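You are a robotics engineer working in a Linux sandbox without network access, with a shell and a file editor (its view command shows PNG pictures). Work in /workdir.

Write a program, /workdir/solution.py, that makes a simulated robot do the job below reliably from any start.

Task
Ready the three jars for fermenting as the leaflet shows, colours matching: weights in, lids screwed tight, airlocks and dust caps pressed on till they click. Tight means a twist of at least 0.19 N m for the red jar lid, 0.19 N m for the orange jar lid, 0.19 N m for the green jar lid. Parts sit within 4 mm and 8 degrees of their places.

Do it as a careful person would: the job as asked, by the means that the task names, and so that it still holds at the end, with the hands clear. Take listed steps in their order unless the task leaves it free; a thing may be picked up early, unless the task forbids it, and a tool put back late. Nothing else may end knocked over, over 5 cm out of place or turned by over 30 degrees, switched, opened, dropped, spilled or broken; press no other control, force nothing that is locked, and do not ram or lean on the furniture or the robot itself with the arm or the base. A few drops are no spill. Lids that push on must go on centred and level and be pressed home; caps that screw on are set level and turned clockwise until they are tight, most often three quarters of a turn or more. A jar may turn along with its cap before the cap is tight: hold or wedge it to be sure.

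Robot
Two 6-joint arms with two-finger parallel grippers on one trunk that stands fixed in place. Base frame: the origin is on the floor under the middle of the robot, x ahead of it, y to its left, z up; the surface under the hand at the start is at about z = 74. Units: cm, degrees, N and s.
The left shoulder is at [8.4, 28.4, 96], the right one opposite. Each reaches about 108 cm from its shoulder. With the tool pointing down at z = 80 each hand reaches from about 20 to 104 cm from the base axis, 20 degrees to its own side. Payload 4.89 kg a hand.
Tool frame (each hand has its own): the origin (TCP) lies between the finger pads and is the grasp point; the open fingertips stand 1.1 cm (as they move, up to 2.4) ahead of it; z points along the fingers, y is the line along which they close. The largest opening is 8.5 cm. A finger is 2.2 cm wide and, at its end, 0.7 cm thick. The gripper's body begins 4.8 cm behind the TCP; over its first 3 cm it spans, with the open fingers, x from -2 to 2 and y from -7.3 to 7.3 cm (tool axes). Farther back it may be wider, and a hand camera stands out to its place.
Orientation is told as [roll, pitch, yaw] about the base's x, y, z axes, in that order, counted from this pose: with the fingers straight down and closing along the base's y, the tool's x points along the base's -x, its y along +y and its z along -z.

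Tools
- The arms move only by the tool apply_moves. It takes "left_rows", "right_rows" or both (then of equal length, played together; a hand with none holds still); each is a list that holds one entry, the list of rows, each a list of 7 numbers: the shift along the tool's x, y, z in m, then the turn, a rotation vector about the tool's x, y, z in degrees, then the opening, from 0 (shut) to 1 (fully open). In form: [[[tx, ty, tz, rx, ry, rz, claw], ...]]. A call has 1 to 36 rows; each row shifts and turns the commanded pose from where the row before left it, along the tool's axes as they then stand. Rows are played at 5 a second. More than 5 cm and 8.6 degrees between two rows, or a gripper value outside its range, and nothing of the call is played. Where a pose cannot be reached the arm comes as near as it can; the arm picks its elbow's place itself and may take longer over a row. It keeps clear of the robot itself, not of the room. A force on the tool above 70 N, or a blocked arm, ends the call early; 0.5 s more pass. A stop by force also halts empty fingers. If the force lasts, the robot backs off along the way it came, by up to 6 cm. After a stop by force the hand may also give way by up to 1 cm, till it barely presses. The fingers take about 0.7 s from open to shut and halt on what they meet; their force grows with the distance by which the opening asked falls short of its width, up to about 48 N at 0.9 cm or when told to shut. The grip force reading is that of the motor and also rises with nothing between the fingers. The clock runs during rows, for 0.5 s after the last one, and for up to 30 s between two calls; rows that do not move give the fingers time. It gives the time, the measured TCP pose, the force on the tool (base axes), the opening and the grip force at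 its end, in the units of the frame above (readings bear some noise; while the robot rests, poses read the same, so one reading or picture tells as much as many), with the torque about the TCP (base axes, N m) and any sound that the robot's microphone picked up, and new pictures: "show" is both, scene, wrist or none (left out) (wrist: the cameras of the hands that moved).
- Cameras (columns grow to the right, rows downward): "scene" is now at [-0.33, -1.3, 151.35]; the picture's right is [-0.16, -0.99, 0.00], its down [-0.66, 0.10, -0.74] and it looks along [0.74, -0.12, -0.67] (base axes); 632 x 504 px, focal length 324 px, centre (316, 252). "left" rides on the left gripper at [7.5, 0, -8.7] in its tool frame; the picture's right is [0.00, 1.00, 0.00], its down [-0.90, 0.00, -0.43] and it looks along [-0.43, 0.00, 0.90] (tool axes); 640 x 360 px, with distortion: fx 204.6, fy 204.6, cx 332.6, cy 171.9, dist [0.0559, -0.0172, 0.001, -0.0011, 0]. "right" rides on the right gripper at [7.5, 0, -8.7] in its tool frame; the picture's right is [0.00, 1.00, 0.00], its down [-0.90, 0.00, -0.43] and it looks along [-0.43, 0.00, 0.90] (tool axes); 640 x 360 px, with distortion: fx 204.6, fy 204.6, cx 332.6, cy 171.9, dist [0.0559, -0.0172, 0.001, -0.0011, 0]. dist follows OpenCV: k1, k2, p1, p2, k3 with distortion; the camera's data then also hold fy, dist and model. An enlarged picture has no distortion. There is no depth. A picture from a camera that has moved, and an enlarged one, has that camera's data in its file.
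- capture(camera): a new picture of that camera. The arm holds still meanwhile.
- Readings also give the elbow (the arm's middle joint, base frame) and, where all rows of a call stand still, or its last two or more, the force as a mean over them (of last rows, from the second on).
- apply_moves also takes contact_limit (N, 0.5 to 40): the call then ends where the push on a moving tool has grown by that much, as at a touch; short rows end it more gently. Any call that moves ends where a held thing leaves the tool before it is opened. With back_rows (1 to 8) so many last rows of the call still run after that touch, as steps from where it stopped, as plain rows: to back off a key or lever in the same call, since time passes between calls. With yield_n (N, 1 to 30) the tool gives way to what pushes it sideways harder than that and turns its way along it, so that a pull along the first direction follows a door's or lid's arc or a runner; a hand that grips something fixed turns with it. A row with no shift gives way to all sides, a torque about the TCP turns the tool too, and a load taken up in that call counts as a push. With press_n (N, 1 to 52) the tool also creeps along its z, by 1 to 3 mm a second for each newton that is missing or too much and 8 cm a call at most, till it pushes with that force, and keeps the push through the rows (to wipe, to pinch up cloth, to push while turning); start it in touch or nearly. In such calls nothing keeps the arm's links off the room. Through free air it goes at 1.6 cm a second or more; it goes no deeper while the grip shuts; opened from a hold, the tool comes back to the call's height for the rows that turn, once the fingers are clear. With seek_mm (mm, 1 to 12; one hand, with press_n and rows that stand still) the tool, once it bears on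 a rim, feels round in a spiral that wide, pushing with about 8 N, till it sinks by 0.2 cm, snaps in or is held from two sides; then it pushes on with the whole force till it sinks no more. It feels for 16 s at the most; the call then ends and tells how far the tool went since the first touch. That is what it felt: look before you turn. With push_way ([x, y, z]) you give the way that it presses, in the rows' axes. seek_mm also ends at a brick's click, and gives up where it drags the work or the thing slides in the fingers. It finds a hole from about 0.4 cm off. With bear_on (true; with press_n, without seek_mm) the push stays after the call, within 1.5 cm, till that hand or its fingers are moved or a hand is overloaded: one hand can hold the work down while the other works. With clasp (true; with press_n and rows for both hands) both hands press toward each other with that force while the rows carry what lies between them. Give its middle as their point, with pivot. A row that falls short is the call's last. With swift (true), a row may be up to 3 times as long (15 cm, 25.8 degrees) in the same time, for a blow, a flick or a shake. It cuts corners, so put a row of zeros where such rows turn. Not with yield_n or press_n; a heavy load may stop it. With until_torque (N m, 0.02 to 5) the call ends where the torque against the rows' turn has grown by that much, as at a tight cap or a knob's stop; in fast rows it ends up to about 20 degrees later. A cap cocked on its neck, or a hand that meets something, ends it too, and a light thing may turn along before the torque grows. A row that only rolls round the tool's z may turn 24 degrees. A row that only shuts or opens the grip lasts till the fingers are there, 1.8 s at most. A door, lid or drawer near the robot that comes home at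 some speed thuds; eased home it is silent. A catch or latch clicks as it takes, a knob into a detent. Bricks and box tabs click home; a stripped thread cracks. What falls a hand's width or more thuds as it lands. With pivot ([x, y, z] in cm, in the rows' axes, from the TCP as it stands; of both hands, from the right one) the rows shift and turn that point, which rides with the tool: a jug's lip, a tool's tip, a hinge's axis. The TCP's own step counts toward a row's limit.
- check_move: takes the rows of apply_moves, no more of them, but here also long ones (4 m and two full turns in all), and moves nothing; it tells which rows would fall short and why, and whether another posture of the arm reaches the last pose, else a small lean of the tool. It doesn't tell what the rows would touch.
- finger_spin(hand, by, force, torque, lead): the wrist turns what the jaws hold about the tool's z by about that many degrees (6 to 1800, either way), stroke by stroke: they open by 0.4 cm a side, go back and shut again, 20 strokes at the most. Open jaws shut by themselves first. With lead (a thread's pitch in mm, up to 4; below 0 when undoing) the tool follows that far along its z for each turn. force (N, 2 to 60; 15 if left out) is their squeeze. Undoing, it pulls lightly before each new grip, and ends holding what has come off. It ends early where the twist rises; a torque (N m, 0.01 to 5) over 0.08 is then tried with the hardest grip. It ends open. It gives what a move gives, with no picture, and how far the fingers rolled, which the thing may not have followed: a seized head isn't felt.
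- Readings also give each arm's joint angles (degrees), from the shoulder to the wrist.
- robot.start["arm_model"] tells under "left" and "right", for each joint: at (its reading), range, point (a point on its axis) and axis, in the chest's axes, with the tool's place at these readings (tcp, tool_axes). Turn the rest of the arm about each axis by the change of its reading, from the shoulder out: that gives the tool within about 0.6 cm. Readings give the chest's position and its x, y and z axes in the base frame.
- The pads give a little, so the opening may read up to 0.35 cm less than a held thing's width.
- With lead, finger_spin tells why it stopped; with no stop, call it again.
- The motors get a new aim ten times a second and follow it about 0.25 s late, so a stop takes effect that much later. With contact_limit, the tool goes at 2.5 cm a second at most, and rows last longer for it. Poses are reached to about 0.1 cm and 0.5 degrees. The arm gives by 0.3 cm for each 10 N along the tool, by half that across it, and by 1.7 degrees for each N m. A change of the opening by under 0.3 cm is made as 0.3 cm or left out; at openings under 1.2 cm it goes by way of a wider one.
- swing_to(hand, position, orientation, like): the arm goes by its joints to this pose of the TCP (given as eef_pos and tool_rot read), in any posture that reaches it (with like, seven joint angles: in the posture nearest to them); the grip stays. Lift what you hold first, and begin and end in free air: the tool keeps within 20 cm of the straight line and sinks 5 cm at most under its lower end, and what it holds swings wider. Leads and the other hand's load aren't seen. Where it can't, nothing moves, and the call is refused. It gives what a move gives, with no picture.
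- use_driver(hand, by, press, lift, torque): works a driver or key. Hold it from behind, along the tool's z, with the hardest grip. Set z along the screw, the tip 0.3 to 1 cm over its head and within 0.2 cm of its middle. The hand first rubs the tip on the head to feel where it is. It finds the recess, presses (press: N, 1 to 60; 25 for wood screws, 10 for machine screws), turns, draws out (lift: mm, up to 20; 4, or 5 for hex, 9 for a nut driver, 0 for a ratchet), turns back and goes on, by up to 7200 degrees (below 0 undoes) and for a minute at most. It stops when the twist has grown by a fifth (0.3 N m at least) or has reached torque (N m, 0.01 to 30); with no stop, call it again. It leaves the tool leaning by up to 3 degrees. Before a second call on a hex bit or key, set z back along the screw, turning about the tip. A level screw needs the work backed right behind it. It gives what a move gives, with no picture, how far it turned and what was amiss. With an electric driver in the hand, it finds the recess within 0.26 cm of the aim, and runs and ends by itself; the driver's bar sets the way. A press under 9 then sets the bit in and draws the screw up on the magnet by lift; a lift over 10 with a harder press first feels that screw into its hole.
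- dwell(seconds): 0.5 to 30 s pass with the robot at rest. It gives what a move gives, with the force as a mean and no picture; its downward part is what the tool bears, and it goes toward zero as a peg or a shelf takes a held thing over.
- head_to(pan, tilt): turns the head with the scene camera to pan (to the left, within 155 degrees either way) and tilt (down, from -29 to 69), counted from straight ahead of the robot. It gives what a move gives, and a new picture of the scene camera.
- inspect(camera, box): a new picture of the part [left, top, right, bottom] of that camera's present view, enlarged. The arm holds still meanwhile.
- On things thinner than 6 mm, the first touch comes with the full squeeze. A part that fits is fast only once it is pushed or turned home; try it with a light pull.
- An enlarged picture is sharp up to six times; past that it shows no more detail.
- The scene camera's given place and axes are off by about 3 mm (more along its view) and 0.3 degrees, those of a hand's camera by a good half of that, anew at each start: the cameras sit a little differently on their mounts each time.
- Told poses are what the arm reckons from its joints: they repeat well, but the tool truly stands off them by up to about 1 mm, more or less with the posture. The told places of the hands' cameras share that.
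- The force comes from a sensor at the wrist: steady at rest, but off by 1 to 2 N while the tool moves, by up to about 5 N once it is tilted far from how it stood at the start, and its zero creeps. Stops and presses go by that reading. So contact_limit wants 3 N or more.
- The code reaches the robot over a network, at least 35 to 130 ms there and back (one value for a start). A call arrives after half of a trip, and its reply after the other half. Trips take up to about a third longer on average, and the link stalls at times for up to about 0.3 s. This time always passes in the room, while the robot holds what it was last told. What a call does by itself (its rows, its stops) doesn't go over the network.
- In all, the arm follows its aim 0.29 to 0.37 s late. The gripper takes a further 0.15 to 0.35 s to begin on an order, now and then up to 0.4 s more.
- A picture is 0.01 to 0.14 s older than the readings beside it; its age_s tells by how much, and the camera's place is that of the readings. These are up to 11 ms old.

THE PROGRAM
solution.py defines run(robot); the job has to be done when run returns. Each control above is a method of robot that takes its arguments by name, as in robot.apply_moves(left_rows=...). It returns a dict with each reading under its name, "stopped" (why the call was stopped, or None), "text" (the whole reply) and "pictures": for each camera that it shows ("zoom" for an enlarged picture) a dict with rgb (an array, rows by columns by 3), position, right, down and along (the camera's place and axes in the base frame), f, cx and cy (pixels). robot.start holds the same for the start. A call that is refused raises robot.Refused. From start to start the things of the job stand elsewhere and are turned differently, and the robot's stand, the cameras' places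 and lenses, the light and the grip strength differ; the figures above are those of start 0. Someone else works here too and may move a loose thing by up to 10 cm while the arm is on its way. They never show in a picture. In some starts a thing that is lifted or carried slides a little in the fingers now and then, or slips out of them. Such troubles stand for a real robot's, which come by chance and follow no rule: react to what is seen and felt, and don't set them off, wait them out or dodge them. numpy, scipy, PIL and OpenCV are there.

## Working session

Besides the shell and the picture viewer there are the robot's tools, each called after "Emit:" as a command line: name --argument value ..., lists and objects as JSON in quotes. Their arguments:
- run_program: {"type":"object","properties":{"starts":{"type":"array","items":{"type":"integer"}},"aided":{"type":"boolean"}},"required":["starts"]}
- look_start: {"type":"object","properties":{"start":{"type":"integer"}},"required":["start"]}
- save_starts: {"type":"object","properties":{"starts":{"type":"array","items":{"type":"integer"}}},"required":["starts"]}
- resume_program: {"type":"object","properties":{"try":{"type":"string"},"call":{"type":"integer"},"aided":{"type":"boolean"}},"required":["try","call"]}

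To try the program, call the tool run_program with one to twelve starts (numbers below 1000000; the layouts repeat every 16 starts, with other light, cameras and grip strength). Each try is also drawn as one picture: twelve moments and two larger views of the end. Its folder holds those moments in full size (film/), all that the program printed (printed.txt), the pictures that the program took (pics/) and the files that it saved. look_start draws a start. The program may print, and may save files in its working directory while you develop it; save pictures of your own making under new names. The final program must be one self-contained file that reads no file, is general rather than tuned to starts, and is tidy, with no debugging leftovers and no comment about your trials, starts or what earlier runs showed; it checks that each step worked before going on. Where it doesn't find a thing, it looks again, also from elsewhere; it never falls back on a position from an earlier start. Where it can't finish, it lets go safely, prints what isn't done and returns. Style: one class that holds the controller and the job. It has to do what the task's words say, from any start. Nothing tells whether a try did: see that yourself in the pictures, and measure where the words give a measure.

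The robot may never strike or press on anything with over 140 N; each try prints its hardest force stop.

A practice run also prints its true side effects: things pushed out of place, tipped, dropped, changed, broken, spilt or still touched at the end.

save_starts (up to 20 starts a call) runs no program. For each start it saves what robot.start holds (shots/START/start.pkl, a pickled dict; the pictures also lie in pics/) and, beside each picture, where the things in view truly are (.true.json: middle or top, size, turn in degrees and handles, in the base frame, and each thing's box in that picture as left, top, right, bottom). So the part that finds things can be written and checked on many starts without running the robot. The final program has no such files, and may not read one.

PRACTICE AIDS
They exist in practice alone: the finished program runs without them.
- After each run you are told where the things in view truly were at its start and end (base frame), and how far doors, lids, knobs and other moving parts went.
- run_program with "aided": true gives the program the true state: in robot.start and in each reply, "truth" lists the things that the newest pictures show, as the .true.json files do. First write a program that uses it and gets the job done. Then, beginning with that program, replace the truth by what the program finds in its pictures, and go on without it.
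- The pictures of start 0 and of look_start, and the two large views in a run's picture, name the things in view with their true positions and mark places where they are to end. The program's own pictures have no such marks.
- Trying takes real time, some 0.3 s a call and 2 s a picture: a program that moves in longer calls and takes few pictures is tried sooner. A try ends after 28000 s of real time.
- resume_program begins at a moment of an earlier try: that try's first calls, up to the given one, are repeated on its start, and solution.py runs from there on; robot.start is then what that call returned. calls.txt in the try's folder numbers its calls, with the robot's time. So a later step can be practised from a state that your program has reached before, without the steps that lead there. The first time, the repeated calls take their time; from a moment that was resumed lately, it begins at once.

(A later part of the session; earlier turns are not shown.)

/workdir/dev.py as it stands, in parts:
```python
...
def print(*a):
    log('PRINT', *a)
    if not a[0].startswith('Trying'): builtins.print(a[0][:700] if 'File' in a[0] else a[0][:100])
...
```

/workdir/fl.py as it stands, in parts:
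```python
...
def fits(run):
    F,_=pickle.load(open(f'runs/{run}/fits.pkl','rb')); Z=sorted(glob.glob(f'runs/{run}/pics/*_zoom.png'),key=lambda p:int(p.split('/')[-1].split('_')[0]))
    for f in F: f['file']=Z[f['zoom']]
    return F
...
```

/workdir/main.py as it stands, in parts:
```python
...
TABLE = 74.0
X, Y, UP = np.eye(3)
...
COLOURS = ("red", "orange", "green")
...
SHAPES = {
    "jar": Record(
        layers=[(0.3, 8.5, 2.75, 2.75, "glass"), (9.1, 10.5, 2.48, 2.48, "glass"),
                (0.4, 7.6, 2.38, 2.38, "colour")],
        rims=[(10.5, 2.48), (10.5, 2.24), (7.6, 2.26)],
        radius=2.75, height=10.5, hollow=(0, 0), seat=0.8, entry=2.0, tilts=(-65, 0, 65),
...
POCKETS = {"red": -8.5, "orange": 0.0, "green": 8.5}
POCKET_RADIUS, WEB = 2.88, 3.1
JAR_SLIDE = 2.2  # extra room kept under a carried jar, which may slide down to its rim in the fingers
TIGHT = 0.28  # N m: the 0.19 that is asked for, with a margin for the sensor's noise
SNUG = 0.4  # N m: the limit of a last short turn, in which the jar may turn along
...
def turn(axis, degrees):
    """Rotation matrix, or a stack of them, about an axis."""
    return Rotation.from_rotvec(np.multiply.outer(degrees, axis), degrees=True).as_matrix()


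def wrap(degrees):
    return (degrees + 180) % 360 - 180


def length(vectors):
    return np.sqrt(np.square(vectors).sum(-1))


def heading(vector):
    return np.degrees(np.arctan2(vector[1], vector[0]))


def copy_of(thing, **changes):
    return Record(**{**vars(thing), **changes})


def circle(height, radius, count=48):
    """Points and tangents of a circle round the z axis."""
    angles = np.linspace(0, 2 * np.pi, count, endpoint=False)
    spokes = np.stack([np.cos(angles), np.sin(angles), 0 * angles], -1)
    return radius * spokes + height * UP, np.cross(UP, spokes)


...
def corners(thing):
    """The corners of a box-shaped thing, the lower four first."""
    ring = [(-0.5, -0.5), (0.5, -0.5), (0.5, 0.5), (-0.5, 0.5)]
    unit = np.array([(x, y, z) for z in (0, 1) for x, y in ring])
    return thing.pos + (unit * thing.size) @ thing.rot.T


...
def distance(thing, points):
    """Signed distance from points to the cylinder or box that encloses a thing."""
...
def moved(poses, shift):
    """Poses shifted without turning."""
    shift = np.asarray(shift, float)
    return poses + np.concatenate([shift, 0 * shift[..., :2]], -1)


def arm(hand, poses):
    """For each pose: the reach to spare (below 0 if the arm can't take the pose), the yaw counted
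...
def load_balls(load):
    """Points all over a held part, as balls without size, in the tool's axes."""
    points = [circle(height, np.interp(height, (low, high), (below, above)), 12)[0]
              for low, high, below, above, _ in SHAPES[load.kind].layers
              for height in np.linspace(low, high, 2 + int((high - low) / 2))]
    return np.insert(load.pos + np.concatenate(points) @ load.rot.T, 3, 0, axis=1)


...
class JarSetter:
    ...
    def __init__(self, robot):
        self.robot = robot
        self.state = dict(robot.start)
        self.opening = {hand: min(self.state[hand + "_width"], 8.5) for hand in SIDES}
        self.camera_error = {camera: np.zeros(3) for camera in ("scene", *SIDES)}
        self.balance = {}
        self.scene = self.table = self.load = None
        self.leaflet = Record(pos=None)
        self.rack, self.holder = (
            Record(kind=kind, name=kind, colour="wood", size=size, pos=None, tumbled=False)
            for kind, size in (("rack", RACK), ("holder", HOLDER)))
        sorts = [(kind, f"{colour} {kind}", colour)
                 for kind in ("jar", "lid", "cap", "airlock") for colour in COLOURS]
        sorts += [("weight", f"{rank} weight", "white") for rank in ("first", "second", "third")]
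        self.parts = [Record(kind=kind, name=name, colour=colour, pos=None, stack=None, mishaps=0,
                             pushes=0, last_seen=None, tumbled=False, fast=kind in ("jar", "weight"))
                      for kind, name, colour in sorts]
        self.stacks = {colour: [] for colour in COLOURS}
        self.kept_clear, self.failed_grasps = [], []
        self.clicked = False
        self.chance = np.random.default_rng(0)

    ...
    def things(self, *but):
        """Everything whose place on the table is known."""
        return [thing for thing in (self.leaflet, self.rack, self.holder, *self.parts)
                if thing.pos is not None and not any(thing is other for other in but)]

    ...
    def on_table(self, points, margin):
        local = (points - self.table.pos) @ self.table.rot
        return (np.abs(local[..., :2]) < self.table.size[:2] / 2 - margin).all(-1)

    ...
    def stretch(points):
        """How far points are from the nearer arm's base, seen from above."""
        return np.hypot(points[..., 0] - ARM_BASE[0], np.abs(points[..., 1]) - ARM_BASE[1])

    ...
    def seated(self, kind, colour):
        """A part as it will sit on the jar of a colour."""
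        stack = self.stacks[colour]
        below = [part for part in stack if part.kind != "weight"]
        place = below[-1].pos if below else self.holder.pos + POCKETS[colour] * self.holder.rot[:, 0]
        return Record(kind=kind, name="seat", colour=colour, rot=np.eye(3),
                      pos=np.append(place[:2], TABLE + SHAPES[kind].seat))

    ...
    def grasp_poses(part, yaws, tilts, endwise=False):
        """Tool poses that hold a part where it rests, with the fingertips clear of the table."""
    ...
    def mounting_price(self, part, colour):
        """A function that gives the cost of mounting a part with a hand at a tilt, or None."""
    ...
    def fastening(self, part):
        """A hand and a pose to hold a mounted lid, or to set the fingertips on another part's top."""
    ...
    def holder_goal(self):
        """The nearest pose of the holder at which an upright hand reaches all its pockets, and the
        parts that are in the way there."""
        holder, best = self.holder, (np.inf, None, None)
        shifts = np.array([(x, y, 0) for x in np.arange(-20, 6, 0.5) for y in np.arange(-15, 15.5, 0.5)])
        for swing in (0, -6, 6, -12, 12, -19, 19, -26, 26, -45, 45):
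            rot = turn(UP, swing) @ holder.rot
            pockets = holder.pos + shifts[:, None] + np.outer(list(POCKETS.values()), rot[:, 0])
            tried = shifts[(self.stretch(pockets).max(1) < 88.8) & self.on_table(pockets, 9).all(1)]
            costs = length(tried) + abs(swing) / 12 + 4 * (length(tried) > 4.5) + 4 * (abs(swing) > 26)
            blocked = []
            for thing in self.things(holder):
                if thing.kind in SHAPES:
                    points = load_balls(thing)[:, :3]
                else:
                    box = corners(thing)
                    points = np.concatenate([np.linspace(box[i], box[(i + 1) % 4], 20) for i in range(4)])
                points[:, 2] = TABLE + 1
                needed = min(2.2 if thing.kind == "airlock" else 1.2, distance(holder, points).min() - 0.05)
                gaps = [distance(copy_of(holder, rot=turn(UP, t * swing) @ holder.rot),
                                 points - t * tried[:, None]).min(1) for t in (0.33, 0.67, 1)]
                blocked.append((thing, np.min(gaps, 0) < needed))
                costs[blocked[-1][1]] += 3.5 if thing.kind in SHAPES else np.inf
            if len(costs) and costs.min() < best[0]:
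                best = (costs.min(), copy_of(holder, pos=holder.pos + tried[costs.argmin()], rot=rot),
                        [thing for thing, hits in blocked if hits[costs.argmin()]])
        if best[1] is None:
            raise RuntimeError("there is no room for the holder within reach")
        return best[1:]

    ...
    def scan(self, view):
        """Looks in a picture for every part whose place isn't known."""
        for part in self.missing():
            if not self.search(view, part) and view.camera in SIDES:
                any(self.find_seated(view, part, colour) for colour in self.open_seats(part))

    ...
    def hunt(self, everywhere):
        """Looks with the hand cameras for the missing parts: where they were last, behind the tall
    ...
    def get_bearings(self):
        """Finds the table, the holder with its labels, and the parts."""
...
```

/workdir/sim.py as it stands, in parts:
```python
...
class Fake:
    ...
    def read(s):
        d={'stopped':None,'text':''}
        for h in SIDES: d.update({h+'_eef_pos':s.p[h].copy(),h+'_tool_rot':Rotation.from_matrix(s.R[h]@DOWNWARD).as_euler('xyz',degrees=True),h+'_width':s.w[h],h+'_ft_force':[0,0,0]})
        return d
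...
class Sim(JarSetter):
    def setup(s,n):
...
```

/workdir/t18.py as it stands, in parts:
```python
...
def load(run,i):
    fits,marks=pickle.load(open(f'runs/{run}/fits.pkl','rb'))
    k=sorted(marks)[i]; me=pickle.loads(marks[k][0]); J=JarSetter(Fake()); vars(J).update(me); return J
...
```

```bash
cd /workdir && sed -n 583,600p solution.py; sed -n 1346,1378p solution.py; sed -n 60,140p dev.py; ls shots | tr '\n' ' '; cat lay.py jit.py | head -80
```

```text
        return [blob[:, 0] for blob in sorted(found, key=cv2.contourArea, reverse=True)]

    def on_table(self, points, margin):
        local = (points - self.table.pos) @ self.table.rot
        return (np.abs(local[..., :2]) < self.table.size[:2] / 2 - margin).all(-1)

    def table_spots(self, margin):
        """A grid of places on the table, as far out as the hands reach and a little more."""
        spots = np.array(list(product(np.arange(35, 125, 2.5), np.arange(-100, 100, 2.5), [TABLE])))
        return spots[self.on_table(spots, margin) & (self.stretch(spots) < 118 - margin)]

    @staticmethod
    def stretch(points):
        """How far points are from the nearer arm's base, seen from above."""
        return np.hypot(points[..., 0] - ARM_BASE[0], np.abs(points[..., 1]) - ARM_BASE[1])

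    def find_table(self, view):
        """Finds the table top, and the leaflet that stands on it."""
    def get_bearings(self):
        """Finds the table, the holder with its labels, and the parts."""
        for hand in SIDES:
            if self.width(hand) < 8.4:
                self.grip(hand, 8.5)
            self.calibrate(hand)
            self.glide(hand, PARKED[hand], 4)
        for pan, tilt in ((-5, 40), (20, 45), (-30, 45)):
            picture = self.robot.head_to(pan=pan, tilt=tilt)["pictures"]["scene"]
            self.scene = self.develop(self.view_of(picture, "scene"))
            self.find_table(self.scene)
            view = self.survey()
            if self.holder.pos is not None:
                break
        else:
            raise RuntimeError("the jar holder isn't to be seen")
        votes, coarse = self.label_votes(view), self.holder.pos
        across = self.holder.rot[:, 1] * -np.sign(self.holder.rot[0, 1])
        for facing in (None, across, -across):
            view = self.look_down(self.holder.pos, facing)
            if self.refind(view, self.holder) or self.search(view, self.holder):
                votes += self.label_votes(view)
                if abs(votes) > 0.25:
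                    break
        if votes < 0:
            self.holder.rot = turn(UP, 180) @ self.holder.rot
        if length(self.holder.pos - coarse) < 2.5:
            self.camera_error["scene"] = self.holder.pos - coarse
            for thing in self.things(self.holder) + [self.table]:
                thing.pos = thing.pos + self.camera_error["scene"]
        self.scan(view)
        self.hunt(everywhere=False)

        r = super().label_votes(v); log('votes', r); return r
    def get_bearings(s):
        super().get_bearings(); log('cam', s.camera_error, 'missing', [p.name for p in s.missing()])
RESUME = None
def run(robot):
    J = Dev(Proxy(robot)); t = time.time()
    try:
        if RESUME:
            me, scene, start = pickle.loads(RESUME); me = pickle.loads(me); me['state'].update({k: v for k, v in robot.start.items()})
            vars(J).update(me); J.scene = Record(**pickle.loads(scene)); J.get_bearings = lambda: None
            J.robot.start = dict(pictures={c: dict(f=204.6, cx=332.6, cy=171.9, rgb=np.zeros((504, 632, 3) if c == 'scene' else (360, 640, 3), np.uint8)) for c in ('scene', 'left', 'right')})
            J.snapshot = lambda: b''
        J.run()
    except Exception: print(traceback.format_exc()[-900:])
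    finally:
        builtins.print(f"real {time.time() - t:.0f}s cpu {time.process_time():.0f}s mishaps {sum(l.startswith('PRINT') for l in _log)} slips {sum('slipped' in l for l in _log)}", {c: ''.join(p.kind[0] + ('' if p.fast else '!') for p in st) for c, st in J.stacks.items()})
        open('log.txt', 'w').write('\n'.join(_log) + '\n'); pickle.dump((J.fits, J.marks), open('fits.pkl', 'wb'))
0 1 10 11 12 13 14 15 2 3 4 5 6 7 8 9 from u import *
S=4
def draw(s):
    im=np.full((70*S,140*S,3),235,np.uint8)
    P=lambda x,y:(int((55-y)*S),int((120-x)*S))
    for by,col in((42,(255,0,0)),(-42,(0,0,255))):
        for r in(88,92.5):cv2.circle(im,P(6,by),int(r*S),col,1)
    for t in truth(s):
        n=t['name'];c=t['centre']
        col=(0,0,200) if('red' in n or'radish' in n) else (0,140,255) if('orange' in n or 'carrot' in n) else (0,160,0) if('green' in n or 'bean' in n) else (90,90,90)
        a=np.radians(t.get('yaw',0));d=np.array([np.cos(a),np.sin(a)]);e=np.array([-d[1],d[0]])
        if 'holder' in n or 'block' in n:
            l,w=(13,4.2) if 'holder' in n else (9.5,2.5)
            cv2.polylines(im,[np.array([P(*(c[:2]+i*l*d+j*w*e)) for i,j in((1,1),(1,-1),(-1,-1),(-1,1))])],True,(30,80,120),2)
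            cv2.circle(im,P(*(c[:2]+8.5*d)),6,(0,160,0),1);cv2.circle(im,P(*(c[:2]-8.5*d)),6,(0,0,200),1)
        elif 'airlock' in n:
            if c[2]>77: cv2.circle(im,P(*c[:2]),6,col,2)
            else:
                cv2.line(im,P(*(c[:2]-3.4*d)),P(*(c[:2]+3.4*d)),col,2);cv2.line(im,P(*c[:2]),P(*(c[:2]+2.4*d)),col,10)
        else:
            r=t['size'][0]/2
            if r>6: continue
            cv2.circle(im,P(*c[:2]),int(r*S),col,-1 if 'lid' in n or 'cap' in n or 'weight' in n else 2)
    cv2.putText(im,str(s),(5,25),0,.9,(0,0,0),2)
    return im
cv2.imwrite('v/lay.png',np.vstack([np.hstack([draw(r*3+c) if r*3+c<16 else draw(0)*0 for c in range(3)]) for r in range(6)]))
"""python jit.py seeds... : layout seed%16 with real leaflet/rack/table and drifting estimates"""
import sys,glob,io,contextlib
from sim import *
def snap(n,g):
    fs=[f for f in sorted(glob.glob('runs/0[2-9]*/fits.pkl')) if int(f.split('start')[1].split('/')[0])%16==n and f[5:8] in('024','028','032','040')]
    marks=pickle.load(open(g.choice(fs),'rb'))[1]; return pickle.loads(marks[min(marks)][0])
class Jit(Sim):
    def jitter(s,p,a):
        p.pos=p.pos+s.g.normal(size=3)*(a,a,0)
        if p.kind=='airlock' and lean_of(p):
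            r=resting(p,middle(p),heading(p.rot[:,2])+s.g.normal()*10*a,90); p.pos,p.rot=r.pos,r.rot
    def advance(s,kind):
        if kind!=s.kind:
            s.kind=kind
            for p in s.loose(): s.jitter(p,.08)
            d=s.g.normal(size=3)*(.08,.08,0)+(.05,0,0)
            for t in [s.holder]+sum(s.stacks.values(),[]): t.pos=t.pos+d
        return super().advance(kind)
    def watch(s,h,p,m):
        if not hasattr(p,'seen'): p.seen=1; s.jitter(p,.15)
        return s.look()
for seed in map(int,sys.argv[1:]):
    n=seed%16; J=Jit(Fake()); J.setup(n); J.g=g=np.random.default_rng(seed); J.kind=None; me=snap(n,g)
    J.leaflet,J.rack,J.table=me['leaflet'],me['rack'],me['table']
    for p in J.parts+[J.holder]: J.jitter(p,.15)
    J.holder.rot=turn(UP,g.normal()*.5)@J.holder.rot; J.jitter(J.leaflet,.3)
    out=io.StringIO(); t=time.time()
    with contextlib.redirect_stdout(out):
        try: J.run()
        except Exception: print(traceback.format_exc()[-400:])
    ok=sum(map(len,J.stacks.values()))==15; lines=out.getvalue().strip().split('\n')
    print(seed,n,'OK' if ok else 'FAIL',f'cpu{time.time()-t:.0f} ops{len(J.log)}',len(lines) if lines[0] else '',lines[-1][:90],' '.join(J.log) if not ok or len(J.log)>23 else '',flush=True)
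```

```bash
cd /workdir && cat sim.py; cat mc.py | head -40; cat lg.sh pr.sh; ls runs/050_start219/pics | head; ls shots/$(ls shots | head -1) shots/$(ls shots | head -1)/pics
```

```text
"""offline planning test: python sim.py layouts... (>=16: random layouts)"""
import sys,time,pickle,traceback
from main import *
from u import truth
np.set_printoptions(precision=1,suppress=True,linewidth=200)
import os; TUMBLE=os.environ.get('TUMBLE')
class Refused(Exception): pass
class Fake:
    Refused=Refused
    def __init__(s):
        s.p={h:PARKED[h][:3].copy() for h in SIDES}; s.R={h:DOWNWARD.copy() for h in SIDES}; s.w={h:8.5 for h in SIDES}; s.t=0; s.calls=0; s.floor=0; s.start=s.read()
    def read(s):
        d={'stopped':None,'text':''}
        for h in SIDES: d.update({h+'_eef_pos':s.p[h].copy(),h+'_tool_rot':Rotation.from_matrix(s.R[h]@DOWNWARD).as_euler('xyz',degrees=True),h+'_width':s.w[h],h+'_ft_force':[0,0,0]})
        return d
    def apply_moves(s,**k):
        s.calls+=1
        for h in SIDES:
            for r in k.get(h+'_rows',[[]])[0]:
                assert length(np.array(r[:3]))<=.05 and length(np.array(r[3:6]))<=8.6,r
                s.p[h]+=s.R[h]@r[:3]*100; s.R[h]=s.R[h]@turn(np.array(r[3:6]),1); s.w[h]=max(r[6]*8.5,s.floor); s.t+=.2
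        s.t+=.6; return s.read()
def layout(n):
    if n<16:
        T=truth(n); L={}
        h=[t for t in T if 'holder' in t['name']][0]; L['holder']=(h['centre'],h['yaw'])
        L['rack']=([90.3,{0:-43.6,11:-25.4,6:-34.2}.get(n,h['centre'][1]-30.3)],-90); L['leaf']=({0:104.3,2:102.5,6:103,7:103.5}.get(n,107),h['centre'][1]-5)
        ws=iter(('first','second','third'))
        for t in T:
            m=t['name'].replace('radish','red').replace('carrot','orange').replace('bean','green').replace('jar lid','lid').replace('dust ','')
            if 'weight' in m: m=next(ws)+' weight'
            L[m]=(t['centre'],t['yaw'],t['tilt'])
        return L
    g=np.random.default_rng(n); hy=g.uniform(-24,5)
    return dict(holder=([g.uniform(80,92),hy],g.choice([-90+g.uniform(-6,6),g.uniform(-180,180)])),rack=([90.3,hy-30.3],-90),leaf=(g.uniform(106,109),hy-5),g=g)
class Sim(JarSetter):
    def setup(s,n):
        L=layout(n); s.log=[]
        s.table=Record(kind='table',pos=np.array([94,L['holder'][0][1]-6,71.]),rot=np.eye(3),size=np.array([73,129.,3]))
        s.leaflet=Record(kind='leaflet',name='leaflet',pos=np.array([L['leaf'][0]+8,L['leaf'][1],74]),rot=np.eye(3),size=np.array([16,44,28.]))
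        for t in(s.holder,s.rack): t.pos=np.array([*L[t.name][0][:2],74.]); t.rot=turn(UP,L[t.name][1])
        for p in s.parts:
            if p.name in L:
                c,y,t=L[p.name]; r=resting(p,np.array(c),y,90*round(t/90)); r.pos[2]+=.7*(p.kind=='airlock' and t<45)
            else:
                g=L.get('g') or np.random.default_rng(0); hy=s.holder.pos[1]
                lo,hi={'jar':(-5,50),'weight':(-12,45),'lid':(-55,8),'airlock':(-48,0),'cap':(-35,30)}[p.kind]
                while True:
                    r=resting(p,np.array([g.uniform(65,106),hy+g.uniform(lo,hi)]),g.uniform(0,360),90*(p.kind=='airlock'))
                    if s.stretch(r.pos)<104 and min(distance(o,load_balls(r)[:,:3]).min() for o in s.things())>1.3: break
            if TUMBLE and p.kind!='airlock' and p.name.split()[0] in('red','first'):
                g=np.random.default_rng(n); t=resting(p,middle(r),g.uniform(0,360),g.choice(list(SHAPES[p.kind].grips)[1:]))
                if min(distance(o,load_balls(t)[:,:3]).min() for o in s.things())>.5: r=t
            p.pos,p.rot=r.pos,r.rot
    def get_bearings(s): pass
    def recover(s):
        for h in SIDES: s.park(h)
    def look_over(s,p):
        l=np.degrees(np.arccos(p.rot[2,2])); r=resting(p,middle(p),heading(p.rot[:,2]),0 if l<65 else lean_of(p)); p.pos,p.rot=r.pos,r.rot; s.log[-1]+=f'~{l:.0f}'
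    def look(s,*a): return Record(eye=np.array([0,0,150.]))
    def watch(s,*a): return s.look()
    def showing(s,*a): return np.zeros(1)
    def refind(s,*a): return True
    def find_seat(s,*a): return True
    def check_load(s,*a): return False
    def fit(s,v,t,*a): return t,1
    def share_of(s,*a): return 1
    def screw_down(s,h,l): l.fast=True
    def glide(s,*a,**k): return super().glide(*a,**k) or sys._getframe(1).f_code.co_name in('fasten','put_aside')
    def press_home(s,h,f): s.clicked=f[-1]>40
    def take(s,p,g):
        s.robot.floor=g.width; s.log.append(f"{p.name[0]}{p.kind[0].upper()}:{g.hand[0]}{g.pose[4]:.0f}{'E'*int(g.endwise)}({g.cost:.0f})"); super().take(p,g)
    def put_aside(s,c):
        p=s.load.part; super().put_aside(c); s.log[-1]+=f'>[{p.pos[0]:.0f},{p.pos[1]:.0f}]'
    def holder_carry(s,g):
        r=super().holder_carry(g); s.robot.floor=WEB; s.log.append(f'HOLDER{r[0]} {length(g.pos-s.holder.pos):.1f}cm {wrap(heading(g.rot[:,0])-heading(s.holder.rot[:,0])):.0f}deg'); return r
if __name__=='__main__':
  brief=sys.argv[1]=='-b'
  for n in map(int,sys.argv[1+brief:]):
    J=Sim(Fake()); J.setup(n); t=time.time()
    try: J.run()
    except Exception: traceback.print_exc()
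    ok=sum(map(len,J.stacks.values()))==15
    print(n,'OK' if ok else 'FAIL',f'cpu{time.time()-t:.0f} sim{J.robot.t:.0f} ops{len(J.log)}',' '.join(x for x in J.log if not ok or not brief and('>' in x or 'HOLD' in x or int(x.split('(')[1].split(')')[0])>9)),flush=True)
"""python mc.py REPS layouts... : disturb each part at its first take (fork), count failures"""
import sys,os,io,contextlib
from sim import *
class MC(Sim):
    child=None
    def take(s,p,g):
        if s.child is None and p.name not in s.seen:
            s.seen.add(p.name)
            for rep in range(REPS):
                rng=np.random.default_rng([s.n,rep,[q.name for q in s.parts].index(p.name)])
                for _ in range(200):
                    d=rng.uniform(5,10)*turn(UP,rng.uniform(0,360))@X; r=resting(p,middle(p)+d,heading(p.rot[:,2]),90*(p.kind=='airlock'))
                    if s.stretch(middle(r))<105 and s.on_table(middle(r),6) and min(distance(o,load_balls(r)[:,:3]).min() for o in s.things(p))>.8: break
                sys.stdout.flush(); pid=os.fork()
                if pid==0:
                    s.child=p; s.was=middle(p); p.pos,p.rot=r.pos,r.rot; s.to=middle(p); s.n0=len(s.log); raise RuntimeError('moved')
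                s.tot+=1; s.bad+=os.waitpid(pid,0)[1]!=0
        super().take(p,g)
        if s.child is p and g.direct: os._exit(0)
REPS=int(sys.argv[1]); tot=bad=0
for n in map(int,sys.argv[2:]):
    J=MC(Fake()); J.setup(n); J.seen=set(); J.n=n; J.tot=J.bad=0; out=io.StringIO()
    with contextlib.redirect_stdout(out):
        try: J.run()
        except Exception: print(traceback.format_exc()[-300:])
    if J.child:
        p=J.child; print(' ',n,p.name,J.was[:2],'->',J.to[:2],f'axis{heading(p.rot[:,2]):.0f} st{J.stretch(J.to):.0f} holder',J.holder.pos[:2],[len(x) for x in J.stacks.values()],out.getvalue().strip().split('\n')[-1][11:55],flush=True); os._exit(1)
    tot+=J.tot; bad+=J.bad
    if sum(map(len,J.stacks.values()))<15: print(n,'BASE FAIL')
print('bad',bad,'of',tot)
# lg.sh run 'sed range'
sed -n "$2" runs/$1/log.txt | sed 's/stopped in row/SR/; s/the torque grew by the amount asked.*/TQ/; s/ (right hand)//; s/ (left hand)//; s/TOUCH.*/TOUCH/; s/  */ /g; s/\[ /[/g; s/ \]/]/g; s/, / /g' | sed "s/'//g; s/contact_limit/cl/" | cut -c1-${3:-190}
d=$(ls -d runs/*/ | tail -1); echo $d; cat $d/printed.txt; cat $(find $d -name log.txt)
000_left.json
000_left.png
000_right.json
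000_right.png
000_scene.json
000_scene.png
001_zoom.json
001_zoom.png
003_zoom.json
003_zoom.png
shots/0:
pics
start.pkl

shots/0/pics:
000_left.json
000_left.png
000_left.true.json
000_right.json
000_right.png
000_right.true.json
000_scene.json
000_scene.png
000_scene.true.json
```

```bash
cd /workdir && cat > t28.py <<'E'
"""per layout: least shift of the holder per swing, with blockers"""
import sys,glob
from sim import *
for n in range(16):
    fs=[f for f in sorted(glob.glob('runs/0[2-9]*/fits.pkl')) if int(f.split('start')[1].split('/')[0])%16==n and f[5:8] in('024','028','032','040')]
    for f in fs[-2:]:
        marks=pickle.load(open(f,'rb'))[1]; me=pickle.loads(marks[min(marks)][0])
        J=Sim(Fake()); J.setup(n); J.leaflet,J.rack,J.table=me['leaflet'],me['rack'],me['table']
        h=J.holder
        st=max(J.stretch(J.seated('jar',c).pos) for c in COLOURS)
        if st<89: print(n,'in reach',round(st,1)); break
        goal,bl=J.holder_goal()
        print(n,f[5:17],h.pos[:2],f'yaw{heading(h.rot[:,0]):.0f} st{st:.1f} -> {length(goal.pos-h.pos):.1f}cm {wrap(heading(goal.rot[:,0])-heading(h.rot[:,0])):.0f}deg',[b.name for b in bl])
        if length(goal.pos-h.pos)<3.5: continue
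        shifts=np.array([(x,y,0) for x in np.arange(-20,6,.25) for y in np.arange(-15,15.5,.25)])
        for swing in (0,-6,6,-12,12,-19,19,-26,26):
            rot=turn(UP,swing)@h.rot
            pockets=h.pos+shifts[:,None]+np.outer(list(POCKETS.values()),rot[:,0])
            tried=shifts[(J.stretch(pockets).max(1)<88.8)&(length(shifts)<4.6)]
            if not len(tried): continue
            blocked=[]
            for thing in J.things(h):
                if thing.kind in SHAPES: points=load_balls(thing)[:,:3]
                else:
                    box=corners(thing); points=np.concatenate([np.linspace(box[i],box[(i+1)%4],20) for i in range(4)])
                points[:,2]=TABLE+1
                needed=min(2.2 if thing.kind=='airlock' else 1.2,distance(h,points).min()-.05)
                gaps=[distance(copy_of(h,rot=turn(UP,t*swing)@h.rot),points-t*tried[:,None]).min(1) for t in(.33,.67,1)]
                blocked.append((thing.name,np.min(gaps,0)<needed))
            opts={}
            for i in np.argsort(length(tried)): opts.setdefault(tuple(m for m,b in blocked if b[i]),round(float(length(tried[i])),1))
            print('     swing',swing,opts)
E
python t28.py
```

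```text
0 in reach 88.9
1 024_start81/ [ 86.8 -10.7] yaw-92 st90.3 -> 1.6cm 0deg []
1 032_start129 [ 86.8 -10.7] yaw-92 st90.3 -> 1.6cm 0deg []
2 in reach 89.0
3 in reach 85.7
4 in reach 88.3
5 in reach 87.1
6 032_start134 [91.6 -5.1] yaw-92 st94.2 -> 5.5cm 6deg ['green cap']
     swing 19 {('green cap',): 4.5}
6 040_start150 [91.6 -5.1] yaw-92 st94.2 -> 5.5cm 6deg ['green cap']
     swing 19 {('green cap',): 4.5}
7 032_start135 [90.2 -7. ] yaw89 st93.6 -> 4.0cm 6deg []
     swing 6 {(): 4.0, ('first weight',): 4.0, ('first weight', 'third weight'): 4.5}
     swing 12 {('third weight',): 3.4, (): 3.5, ('first weight', 'third weight'): 3.8, ('first weight', 'second weight', 'third weight'): 4.2, ('first weight',): 4.5}
     swing 19 {('third weight',): 2.8, ('second weight', 'third weight'): 3.3, ('first weight', 'second weight', 'third weight'): 3.5, ('second weight',): 3.6, ('first weight', 'second weight'): 3.6, ('rack', 'red airlock', 'second weight'): 3.7, ('rack', 'second weight'): 3.9, ('rack', 'red airlock'): 4.0, ('rack', 'red airlock', 'first weight', 'second weight'): 4.1, ('rack', 'first weight', 'second weight'): 4.1}
     swing 26 {('second weight', 'third weight'): 3.2, ('first weight', 'second weight', 'third weight'): 3.2, ('first weight', 'second weight'): 3.3, ('rack', 'first weight', 'second weight'): 3.7, ('rack', 'red airlock', 'first weight', 'second weight'): 3.9}
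7 040_start151 [90.2 -7. ] yaw89 st93.6 -> 4.0cm 6deg []
     swing 6 {(): 4.0, ('first weight',): 4.0, ('first weight', 'third weight'): 4.5}
     swing 12 {('third weight',): 3.4, (): 3.5, ('first weight', 'third weight'): 3.8, ('first weight', 'second weight', 'third weight'): 4.2, ('first weight',): 4.5}
     swing 19 {('third weight',): 2.8, ('second weight', 'third weight'): 3.3, ('first weight', 'second weight', 'third weight'): 3.5, ('second weight',): 3.6, ('first weight', 'second weight'): 3.6, ('rack', 'red airlock', 'second weight'): 3.7, ('rack', 'second weight'): 3.7, ('rack', 'red airlock'): 4.0, ('rack', 'red airlock', 'first weight', 'second weight'): 4.1, ('rack', 'first weight', 'second weight'): 4.1}
     swing 26 {('second weight', 'third weight'): 3.2, ('first weight', 'second weight', 'third weight'): 3.2, ('first weight', 'second weight'): 3.3, ('rack', 'first weight', 'second weight'): 3.7, ('rack', 'red airlock', 'first weight', 'second weight'): 3.9}
8 024_start88/ [86.9 -3.3] yaw-88 st89.7 -> 1.6cm 0deg []
8 040_start152 [86.9 -3.3] yaw-88 st89.7 -> 1.6cm 0deg []
9 in reach 81.1
10 in reach 88.0
11 028_start91/ [89.7 -0.7] yaw-129 st96.1 -> 5.6cm 12deg []
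11 040_start155 [89.7 -0.7] yaw-129 st96.1 -> 5.6cm 12deg []
12 in reach 88.4
13 in reach 88.4
14 in reach 86.6
15 032_start127 [87.  5.] yaw-90 st89.7 -> 1.0cm 0deg ['orange lid']
15 040_start159 [87.  5.] yaw-90 st89.7 -> 1.0cm 0deg ['orange lid']
```

```bash
cd /workdir && cat > t29.py <<'E'
"""least shift of the holder for several reach limits; true reach limit of the upright steps"""
from sim import *
shifts=np.array([(x,y,0) for x in np.arange(-8,3,.1) for y in np.arange(-8,8,.1)])
for n in (6,7,11):
    J=Sim(Fake()); J.setup(n); h=J.holder
    for lim in (88.8,89.1,89.4,89.7):
        row=[]
        for swing in (-26,-19,-12,0,6,12,16,19,23,26):
            rot=turn(UP,swing)@h.rot
            pockets=h.pos+shifts[:,None]+np.outer(list(POCKETS.values()),rot[:,0])
            t=shifts[J.stretch(pockets).max(1)<lim]
            row.append(f'{swing}:{length(t).min():.1f}' if len(t) else '-')
        print(n,lim,' '.join(row))
J=Sim(Fake()); J.setup(11)
for p in J.parts: p.pos=None
J.rack.pos=None; J.leaflet.pos=None
for st in np.arange(89,91.3,.2):
    J.holder.pos=np.array([6+np.sqrt(st**2-41**2),-1,74]); J.holder.rot=turn(UP,-90)
    out=[]
    for kind in ('weight','lid'):
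        p=[q for q in J.parts if q.kind==kind][1]
        out.append(J.mounting_price(p,'orange')('right',0))
    lid=copy_of(J.seated('lid','orange'),stack='orange')
    try: out.append(J.fastening(lid).cost)
    except RuntimeError: out.append(None)
    w=J.seated('weight','orange'); pose=J.grasp_poses(w,[0],[0])
    out+= [arm('right',moved(pose,z*UP))[0][0] for z in (0,3.6,4.2)]
    print(f'{st:.1f}',[o if o is None else round(float(o),2) for o in out])
E
python t29.py
```

```text
6 88.8 -26:9.2 -19:8.1 -12:7.1 0:5.5 6:5.0 12:4.6 16:4.5 19:4.5 23:4.5 26:4.9
6 89.1 -26:8.9 -19:7.8 -12:6.8 0:5.2 6:4.7 12:4.3 16:4.2 19:4.1 23:4.2 26:4.6
6 89.4 -26:8.6 -19:7.5 -12:6.5 0:4.9 6:4.3 12:4.0 16:3.9 19:3.8 23:3.9 26:4.3
6 89.7 -26:8.3 -19:7.2 -12:6.2 0:4.6 6:4.0 12:3.6 16:3.5 19:3.5 23:3.6 26:4.0
7 88.8 -26:8.5 -19:7.5 -12:6.5 0:4.8 6:4.0 12:3.3 16:2.9 19:2.7 23:2.7 26:3.2
7 89.1 -26:8.2 -19:7.2 -12:6.2 0:4.5 6:3.7 12:3.0 16:2.6 19:2.4 23:2.4 26:2.8
7 89.4 -26:7.9 -19:6.9 -12:5.9 0:4.2 6:3.4 12:2.7 16:2.3 19:2.1 23:2.1 26:2.6
7 89.7 -26:7.6 -19:6.6 -12:5.6 0:3.9 6:3.1 12:2.4 16:2.0 19:1.7 23:1.8 26:2.2
11 88.8 - -19:10.2 -12:9.0 0:7.3 6:6.4 12:5.6 16:5.2 19:5.0 23:4.8 26:4.6
11 89.1 -26:11.2 -19:9.8 -12:8.6 0:7.0 6:6.1 12:5.3 16:4.9 19:4.7 23:4.4 26:4.3
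11 89.4 -26:10.6 -19:9.3 -12:8.3 0:6.7 6:5.8 12:5.0 16:4.6 19:4.4 23:4.1 26:4.0
11 89.7 -26:10.1 -19:8.9 -12:8.0 0:6.4 6:5.5 12:4.7 16:4.3 19:4.0 23:3.8 26:3.7
89.0 [1.93, 1.89, 1.5, 1.97, 1.23, 1.09]
89.2 [1.96, 1.91, 1.56, 1.77, 1.04, 0.9]
89.4 [2.0, 1.93, 1.64, 1.57, 0.84, 0.7]
89.6 [2.03, 1.96, 1.75, 1.37, 0.64, 0.5]
89.8 [2.05, 2.0, 1.89, 1.18, 0.44, 0.31]
90.0 [2.09, 2.03, 2.1, 0.98, 0.25, 0.11]
90.2 [None, 2.06, 2.44, 0.78, 0.05, -0.09]
90.4 [None, 2.09, None, 0.58, -0.15, -0.28]
90.6 [None, None, None, 0.38, -0.34, -0.48]
90.8 [None, None, None, 0.18, -0.54, -0.68]
91.0 [None, None, None, -0.02, -0.74, -0.87]
91.2 [None, None, None, -0.22, -0.94, -1.07]
```

```bash
cd /workdir && python - <<'E'
def sub(f,a,b):
    s=open(f).read(); assert s.count(a)==1,(f,a,s.count(a)); open(f,'w').write(s.replace(a,b))
import glob
def anysub(a,b):
    fs=[f for f in glob.glob('src/*.py') if a in open(f).read()]; assert len(fs)==1,(a,fs); sub(fs[0],a,b)
anysub('''POCKET_RADIUS, WEB = 2.88, 3.1
''','''POCKET_RADIUS, WEB = 2.88, 3.1
LEEWAY, LEEWAY_TURN = 4.55, 26.5  # cm and degrees that leave the holder in its place, with a margin
''')
anysub('''        parts that are in the way there."""
        holder, best = self.holder, (np.inf, None, None)
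        shifts = np.array([(x, y, 0) for x in np.arange(-20, 6, 0.5) for y in np.arange(-15, 15.5, 0.5)])
        for swing in (0, -6, 6, -12, 12, -19, 19, -26, 26, -45, 45):
''','''        parts that are in the way there. It lies beyond the leeway only if there is none within."""
        holder, home, best = self.holder, self.holder_home, (np.inf, None, None)
        radii = (*np.arange(0.25, LEEWAY, 0.25), *range(5, 21))
        shifts = np.concatenate([circle(0, radius, 120)[0] for radius in radii])
        for swing in np.unique(np.outer((-1, 1), (0, 6, 12, 16, 19, 23, 26, 45))):
''')
anysub('''            tried = shifts[(self.stretch(pockets).max(1) < 88.8) & self.on_table(pockets, 9).all(1)]
            costs = length(tried) + abs(swing) / 12 + 4 * (length(tried) > 4.5) + 4 * (abs(swing) > 26)
''','''            stretch = self.stretch(pockets).max(1)
            usable = (stretch < 89.15) & self.on_table(pockets, 9).all(1)
            tried, turned = shifts[usable], abs(heading(rot[:, 0] @ home.rot))
            costs = length(tried) + abs(swing) / 12 + 4 * np.maximum(stretch[usable] - 88.8, 0)
            costs += 40 * ((length(holder.pos + tried - home.pos) > LEEWAY) | (turned > LEEWAY_TURN))
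''')
anysub("self.scene = self.table = self.load = None","self.scene = self.table = self.holder_home = self.load = None")
anysub('''        self.scan(view)
        self.hunt(everywhere=False)
''','''        self.holder_home = copy_of(self.holder)
        self.scan(view)
        self.hunt(everywhere=False)
''')
sub('sim.py',"def get_bearings(s): pass","def get_bearings(s): s.holder_home=copy_of(s.holder)")
sub('t28.py',"h=J.holder\n","h=J.holder; J.get_bearings(); t0=time.time()\n")
sub('t28.py',"[b.name for b in bl])","[b.name for b in bl],f'st{max(J.stretch(goal.pos+k*goal.rot[:,0]) for k in POCKETS.values()):.2f} {time.time()-t0:.1f}s')")
sub('t28.py',"<88.8","<89.15")
sub('t28.py',"fs[-2:]","fs[-3:]")
E
cat src/a_base.py src/b_see.py src/c_plan.py src/d_move.py src/e_job.py > main.py; sed -n 105,120p main.py; grep -n -A11 "def place" main.py; python t28.py | cut -c1-230
```

```text
def heading(vector):
    return np.degrees(np.arctan2(vector[1], vector[0]))


def copy_of(thing, **changes):
    return Record(**{**vars(thing), **changes})


def circle(height, radius, count=48):
    """Points and tangents of a circle round the z axis."""
    angles = np.linspace(0, 2 * np.pi, count, endpoint=False)
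    spokes = np.stack([np.cos(angles), np.sin(angles), 0 * angles], -1)
    return radius * spokes + height * UP, np.cross(UP, spokes)


708:    def place(self, thing, pose):
709-        """Notes a thing's new pose; the holder keeps its sense and takes its jars along."""
710-        rot = pose.rot
711-        if thing is self.holder and hasattr(thing, "rot"):
712-            rot = rot if rot[:, 0] @ thing.rot[:, 0] > 0 else turn(UP, 180) @ rot
713-            for colour, stack in self.stacks.items():
714-                pocket = pose.pos + POCKETS[colour] * rot[:, 0]
715-                for part in stack:
716-                    if length((part.pos - pocket)[:2]) > 0.3:
717-                        part.pos = np.append(pocket[:2], part.pos[2])
718-        thing.pos, thing.rot = pose.pos, rot
719-
0 in reach 88.9
1 024_start81/ [ 86.8 -10.7] yaw-92 st90.3 -> 1.5cm 0deg [] st88.83 5.7s
1 032_start129 [ 86.8 -10.7] yaw-92 st90.3 -> 1.5cm 0deg [] st88.83 5.1s
2 in reach 89.0
3 in reach 85.7
4 in reach 88.3
5 in reach 87.1
6 028_start102 [91.6 -5.1] yaw-92 st94.2 -> 4.5cm 16deg ['green cap'] st88.76 1.5s
     swing 12 {('green cap',): 4.3}
     swing 19 {('green cap',): 4.1}
     swing 26 {('green cap',): 4.6}
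6 032_start134 [91.6 -5.1] yaw-92 st94.2 -> 4.5cm 16deg ['green cap'] st88.76 1.4s
     swing 12 {('green cap',): 4.3}
     swing 19 {('green cap',): 4.1}
     swing 26 {('green cap',): 4.6}
6 040_start150 [91.6 -5.1] yaw-92 st94.2 -> 4.5cm 16deg ['green cap'] st88.76 1.4s
     swing 12 {('green cap',): 4.3}
     swing 19 {('green cap',): 4.1}
     swing 26 {('green cap',): 4.6}
7 024_start87/ [90.2 -7. ] yaw89 st93.6 -> 3.2cm 12deg [] st88.83 1.8s
7 032_start135 [90.2 -7. ] yaw89 st93.6 -> 3.2cm 12deg [] st88.83 1.8s
7 040_start151 [90.2 -7. ] yaw89 st93.6 -> 3.2cm 12deg [] st88.83 1.7s
8 024_start88/ [86.9 -3.3] yaw-88 st89.7 -> 1.0cm 0deg [] st88.80 3.9s
8 040_start152 [86.9 -3.3] yaw-88 st89.7 -> 1.0cm 0deg [] st88.80 3.9s
9 in reach 81.1
10 in reach 88.0
11 028_start91/ [89.7 -0.7] yaw-129 st96.1 -> 4.5cm 26deg [] st88.88 1.3s
     swing 26 {(): 4.4}
11 040_start155 [89.7 -0.7] yaw-129 st96.1 -> 4.5cm 26deg [] st88.88 1.3s
     swing 26 {(): 4.4}
12 in reach 88.4
13 in reach 88.4
14 in reach 86.6
15 028_start95/ [87.  5.] yaw-90 st89.7 -> 1.0cm 0deg [] st88.74 4.1s
15 032_start127 [87.  5.] yaw-90 st89.7 -> 1.0cm 0deg [] st88.74 4.1s
15 040_start159 [87.  5.] yaw-90 st89.7 -> 1.0cm 0deg [] st88.74 4.1s
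```

```bash
cd /workdir && nproc && (for n in 6 11 7; do for k in 1 2 3 4 5 6; do echo $((n+16*k)); done; done; for n in 1 8 15; do for k in 1 2; do echo $((n+16*k)); done; done) | OMP_NUM_THREADS=1 timeout 560 xargs -P $(nproc) -n 1 python jit.py | cut -c1-260 | sort -k2,2n
```

```text
2
17 1 OK cpu16 ops19   
33 1 OK cpu17 ops19   
102 6 OK cpu16 ops20   
22 6 OK cpu16 ops20   
38 6 OK cpu16 ops19   
54 6 OK cpu15 ops21 1 Trying again: the orange airlock doesn't lie as the grasp was planned. 
70 6 OK cpu16 ops19   
86 6 OK cpu16 ops20   
103 7 OK cpu14 ops17   
23 7 OK cpu12 ops17   
39 7 OK cpu13 ops17   
55 7 OK cpu14 ops17   
71 7 OK cpu14 ops17   
87 7 OK cpu14 ops17   
24 8 OK cpu17 ops20   
40 8 OK cpu16 ops20   
107 11 OK cpu14 ops17   
27 11 OK cpu15 ops17   
43 11 OK cpu14 ops17   
59 11 OK cpu14 ops17   
75 11 OK cpu15 ops17   
91 11 OK cpu14 ops17   
31 15 OK cpu17 ops17   
47 15 OK cpu17 ops17   
```

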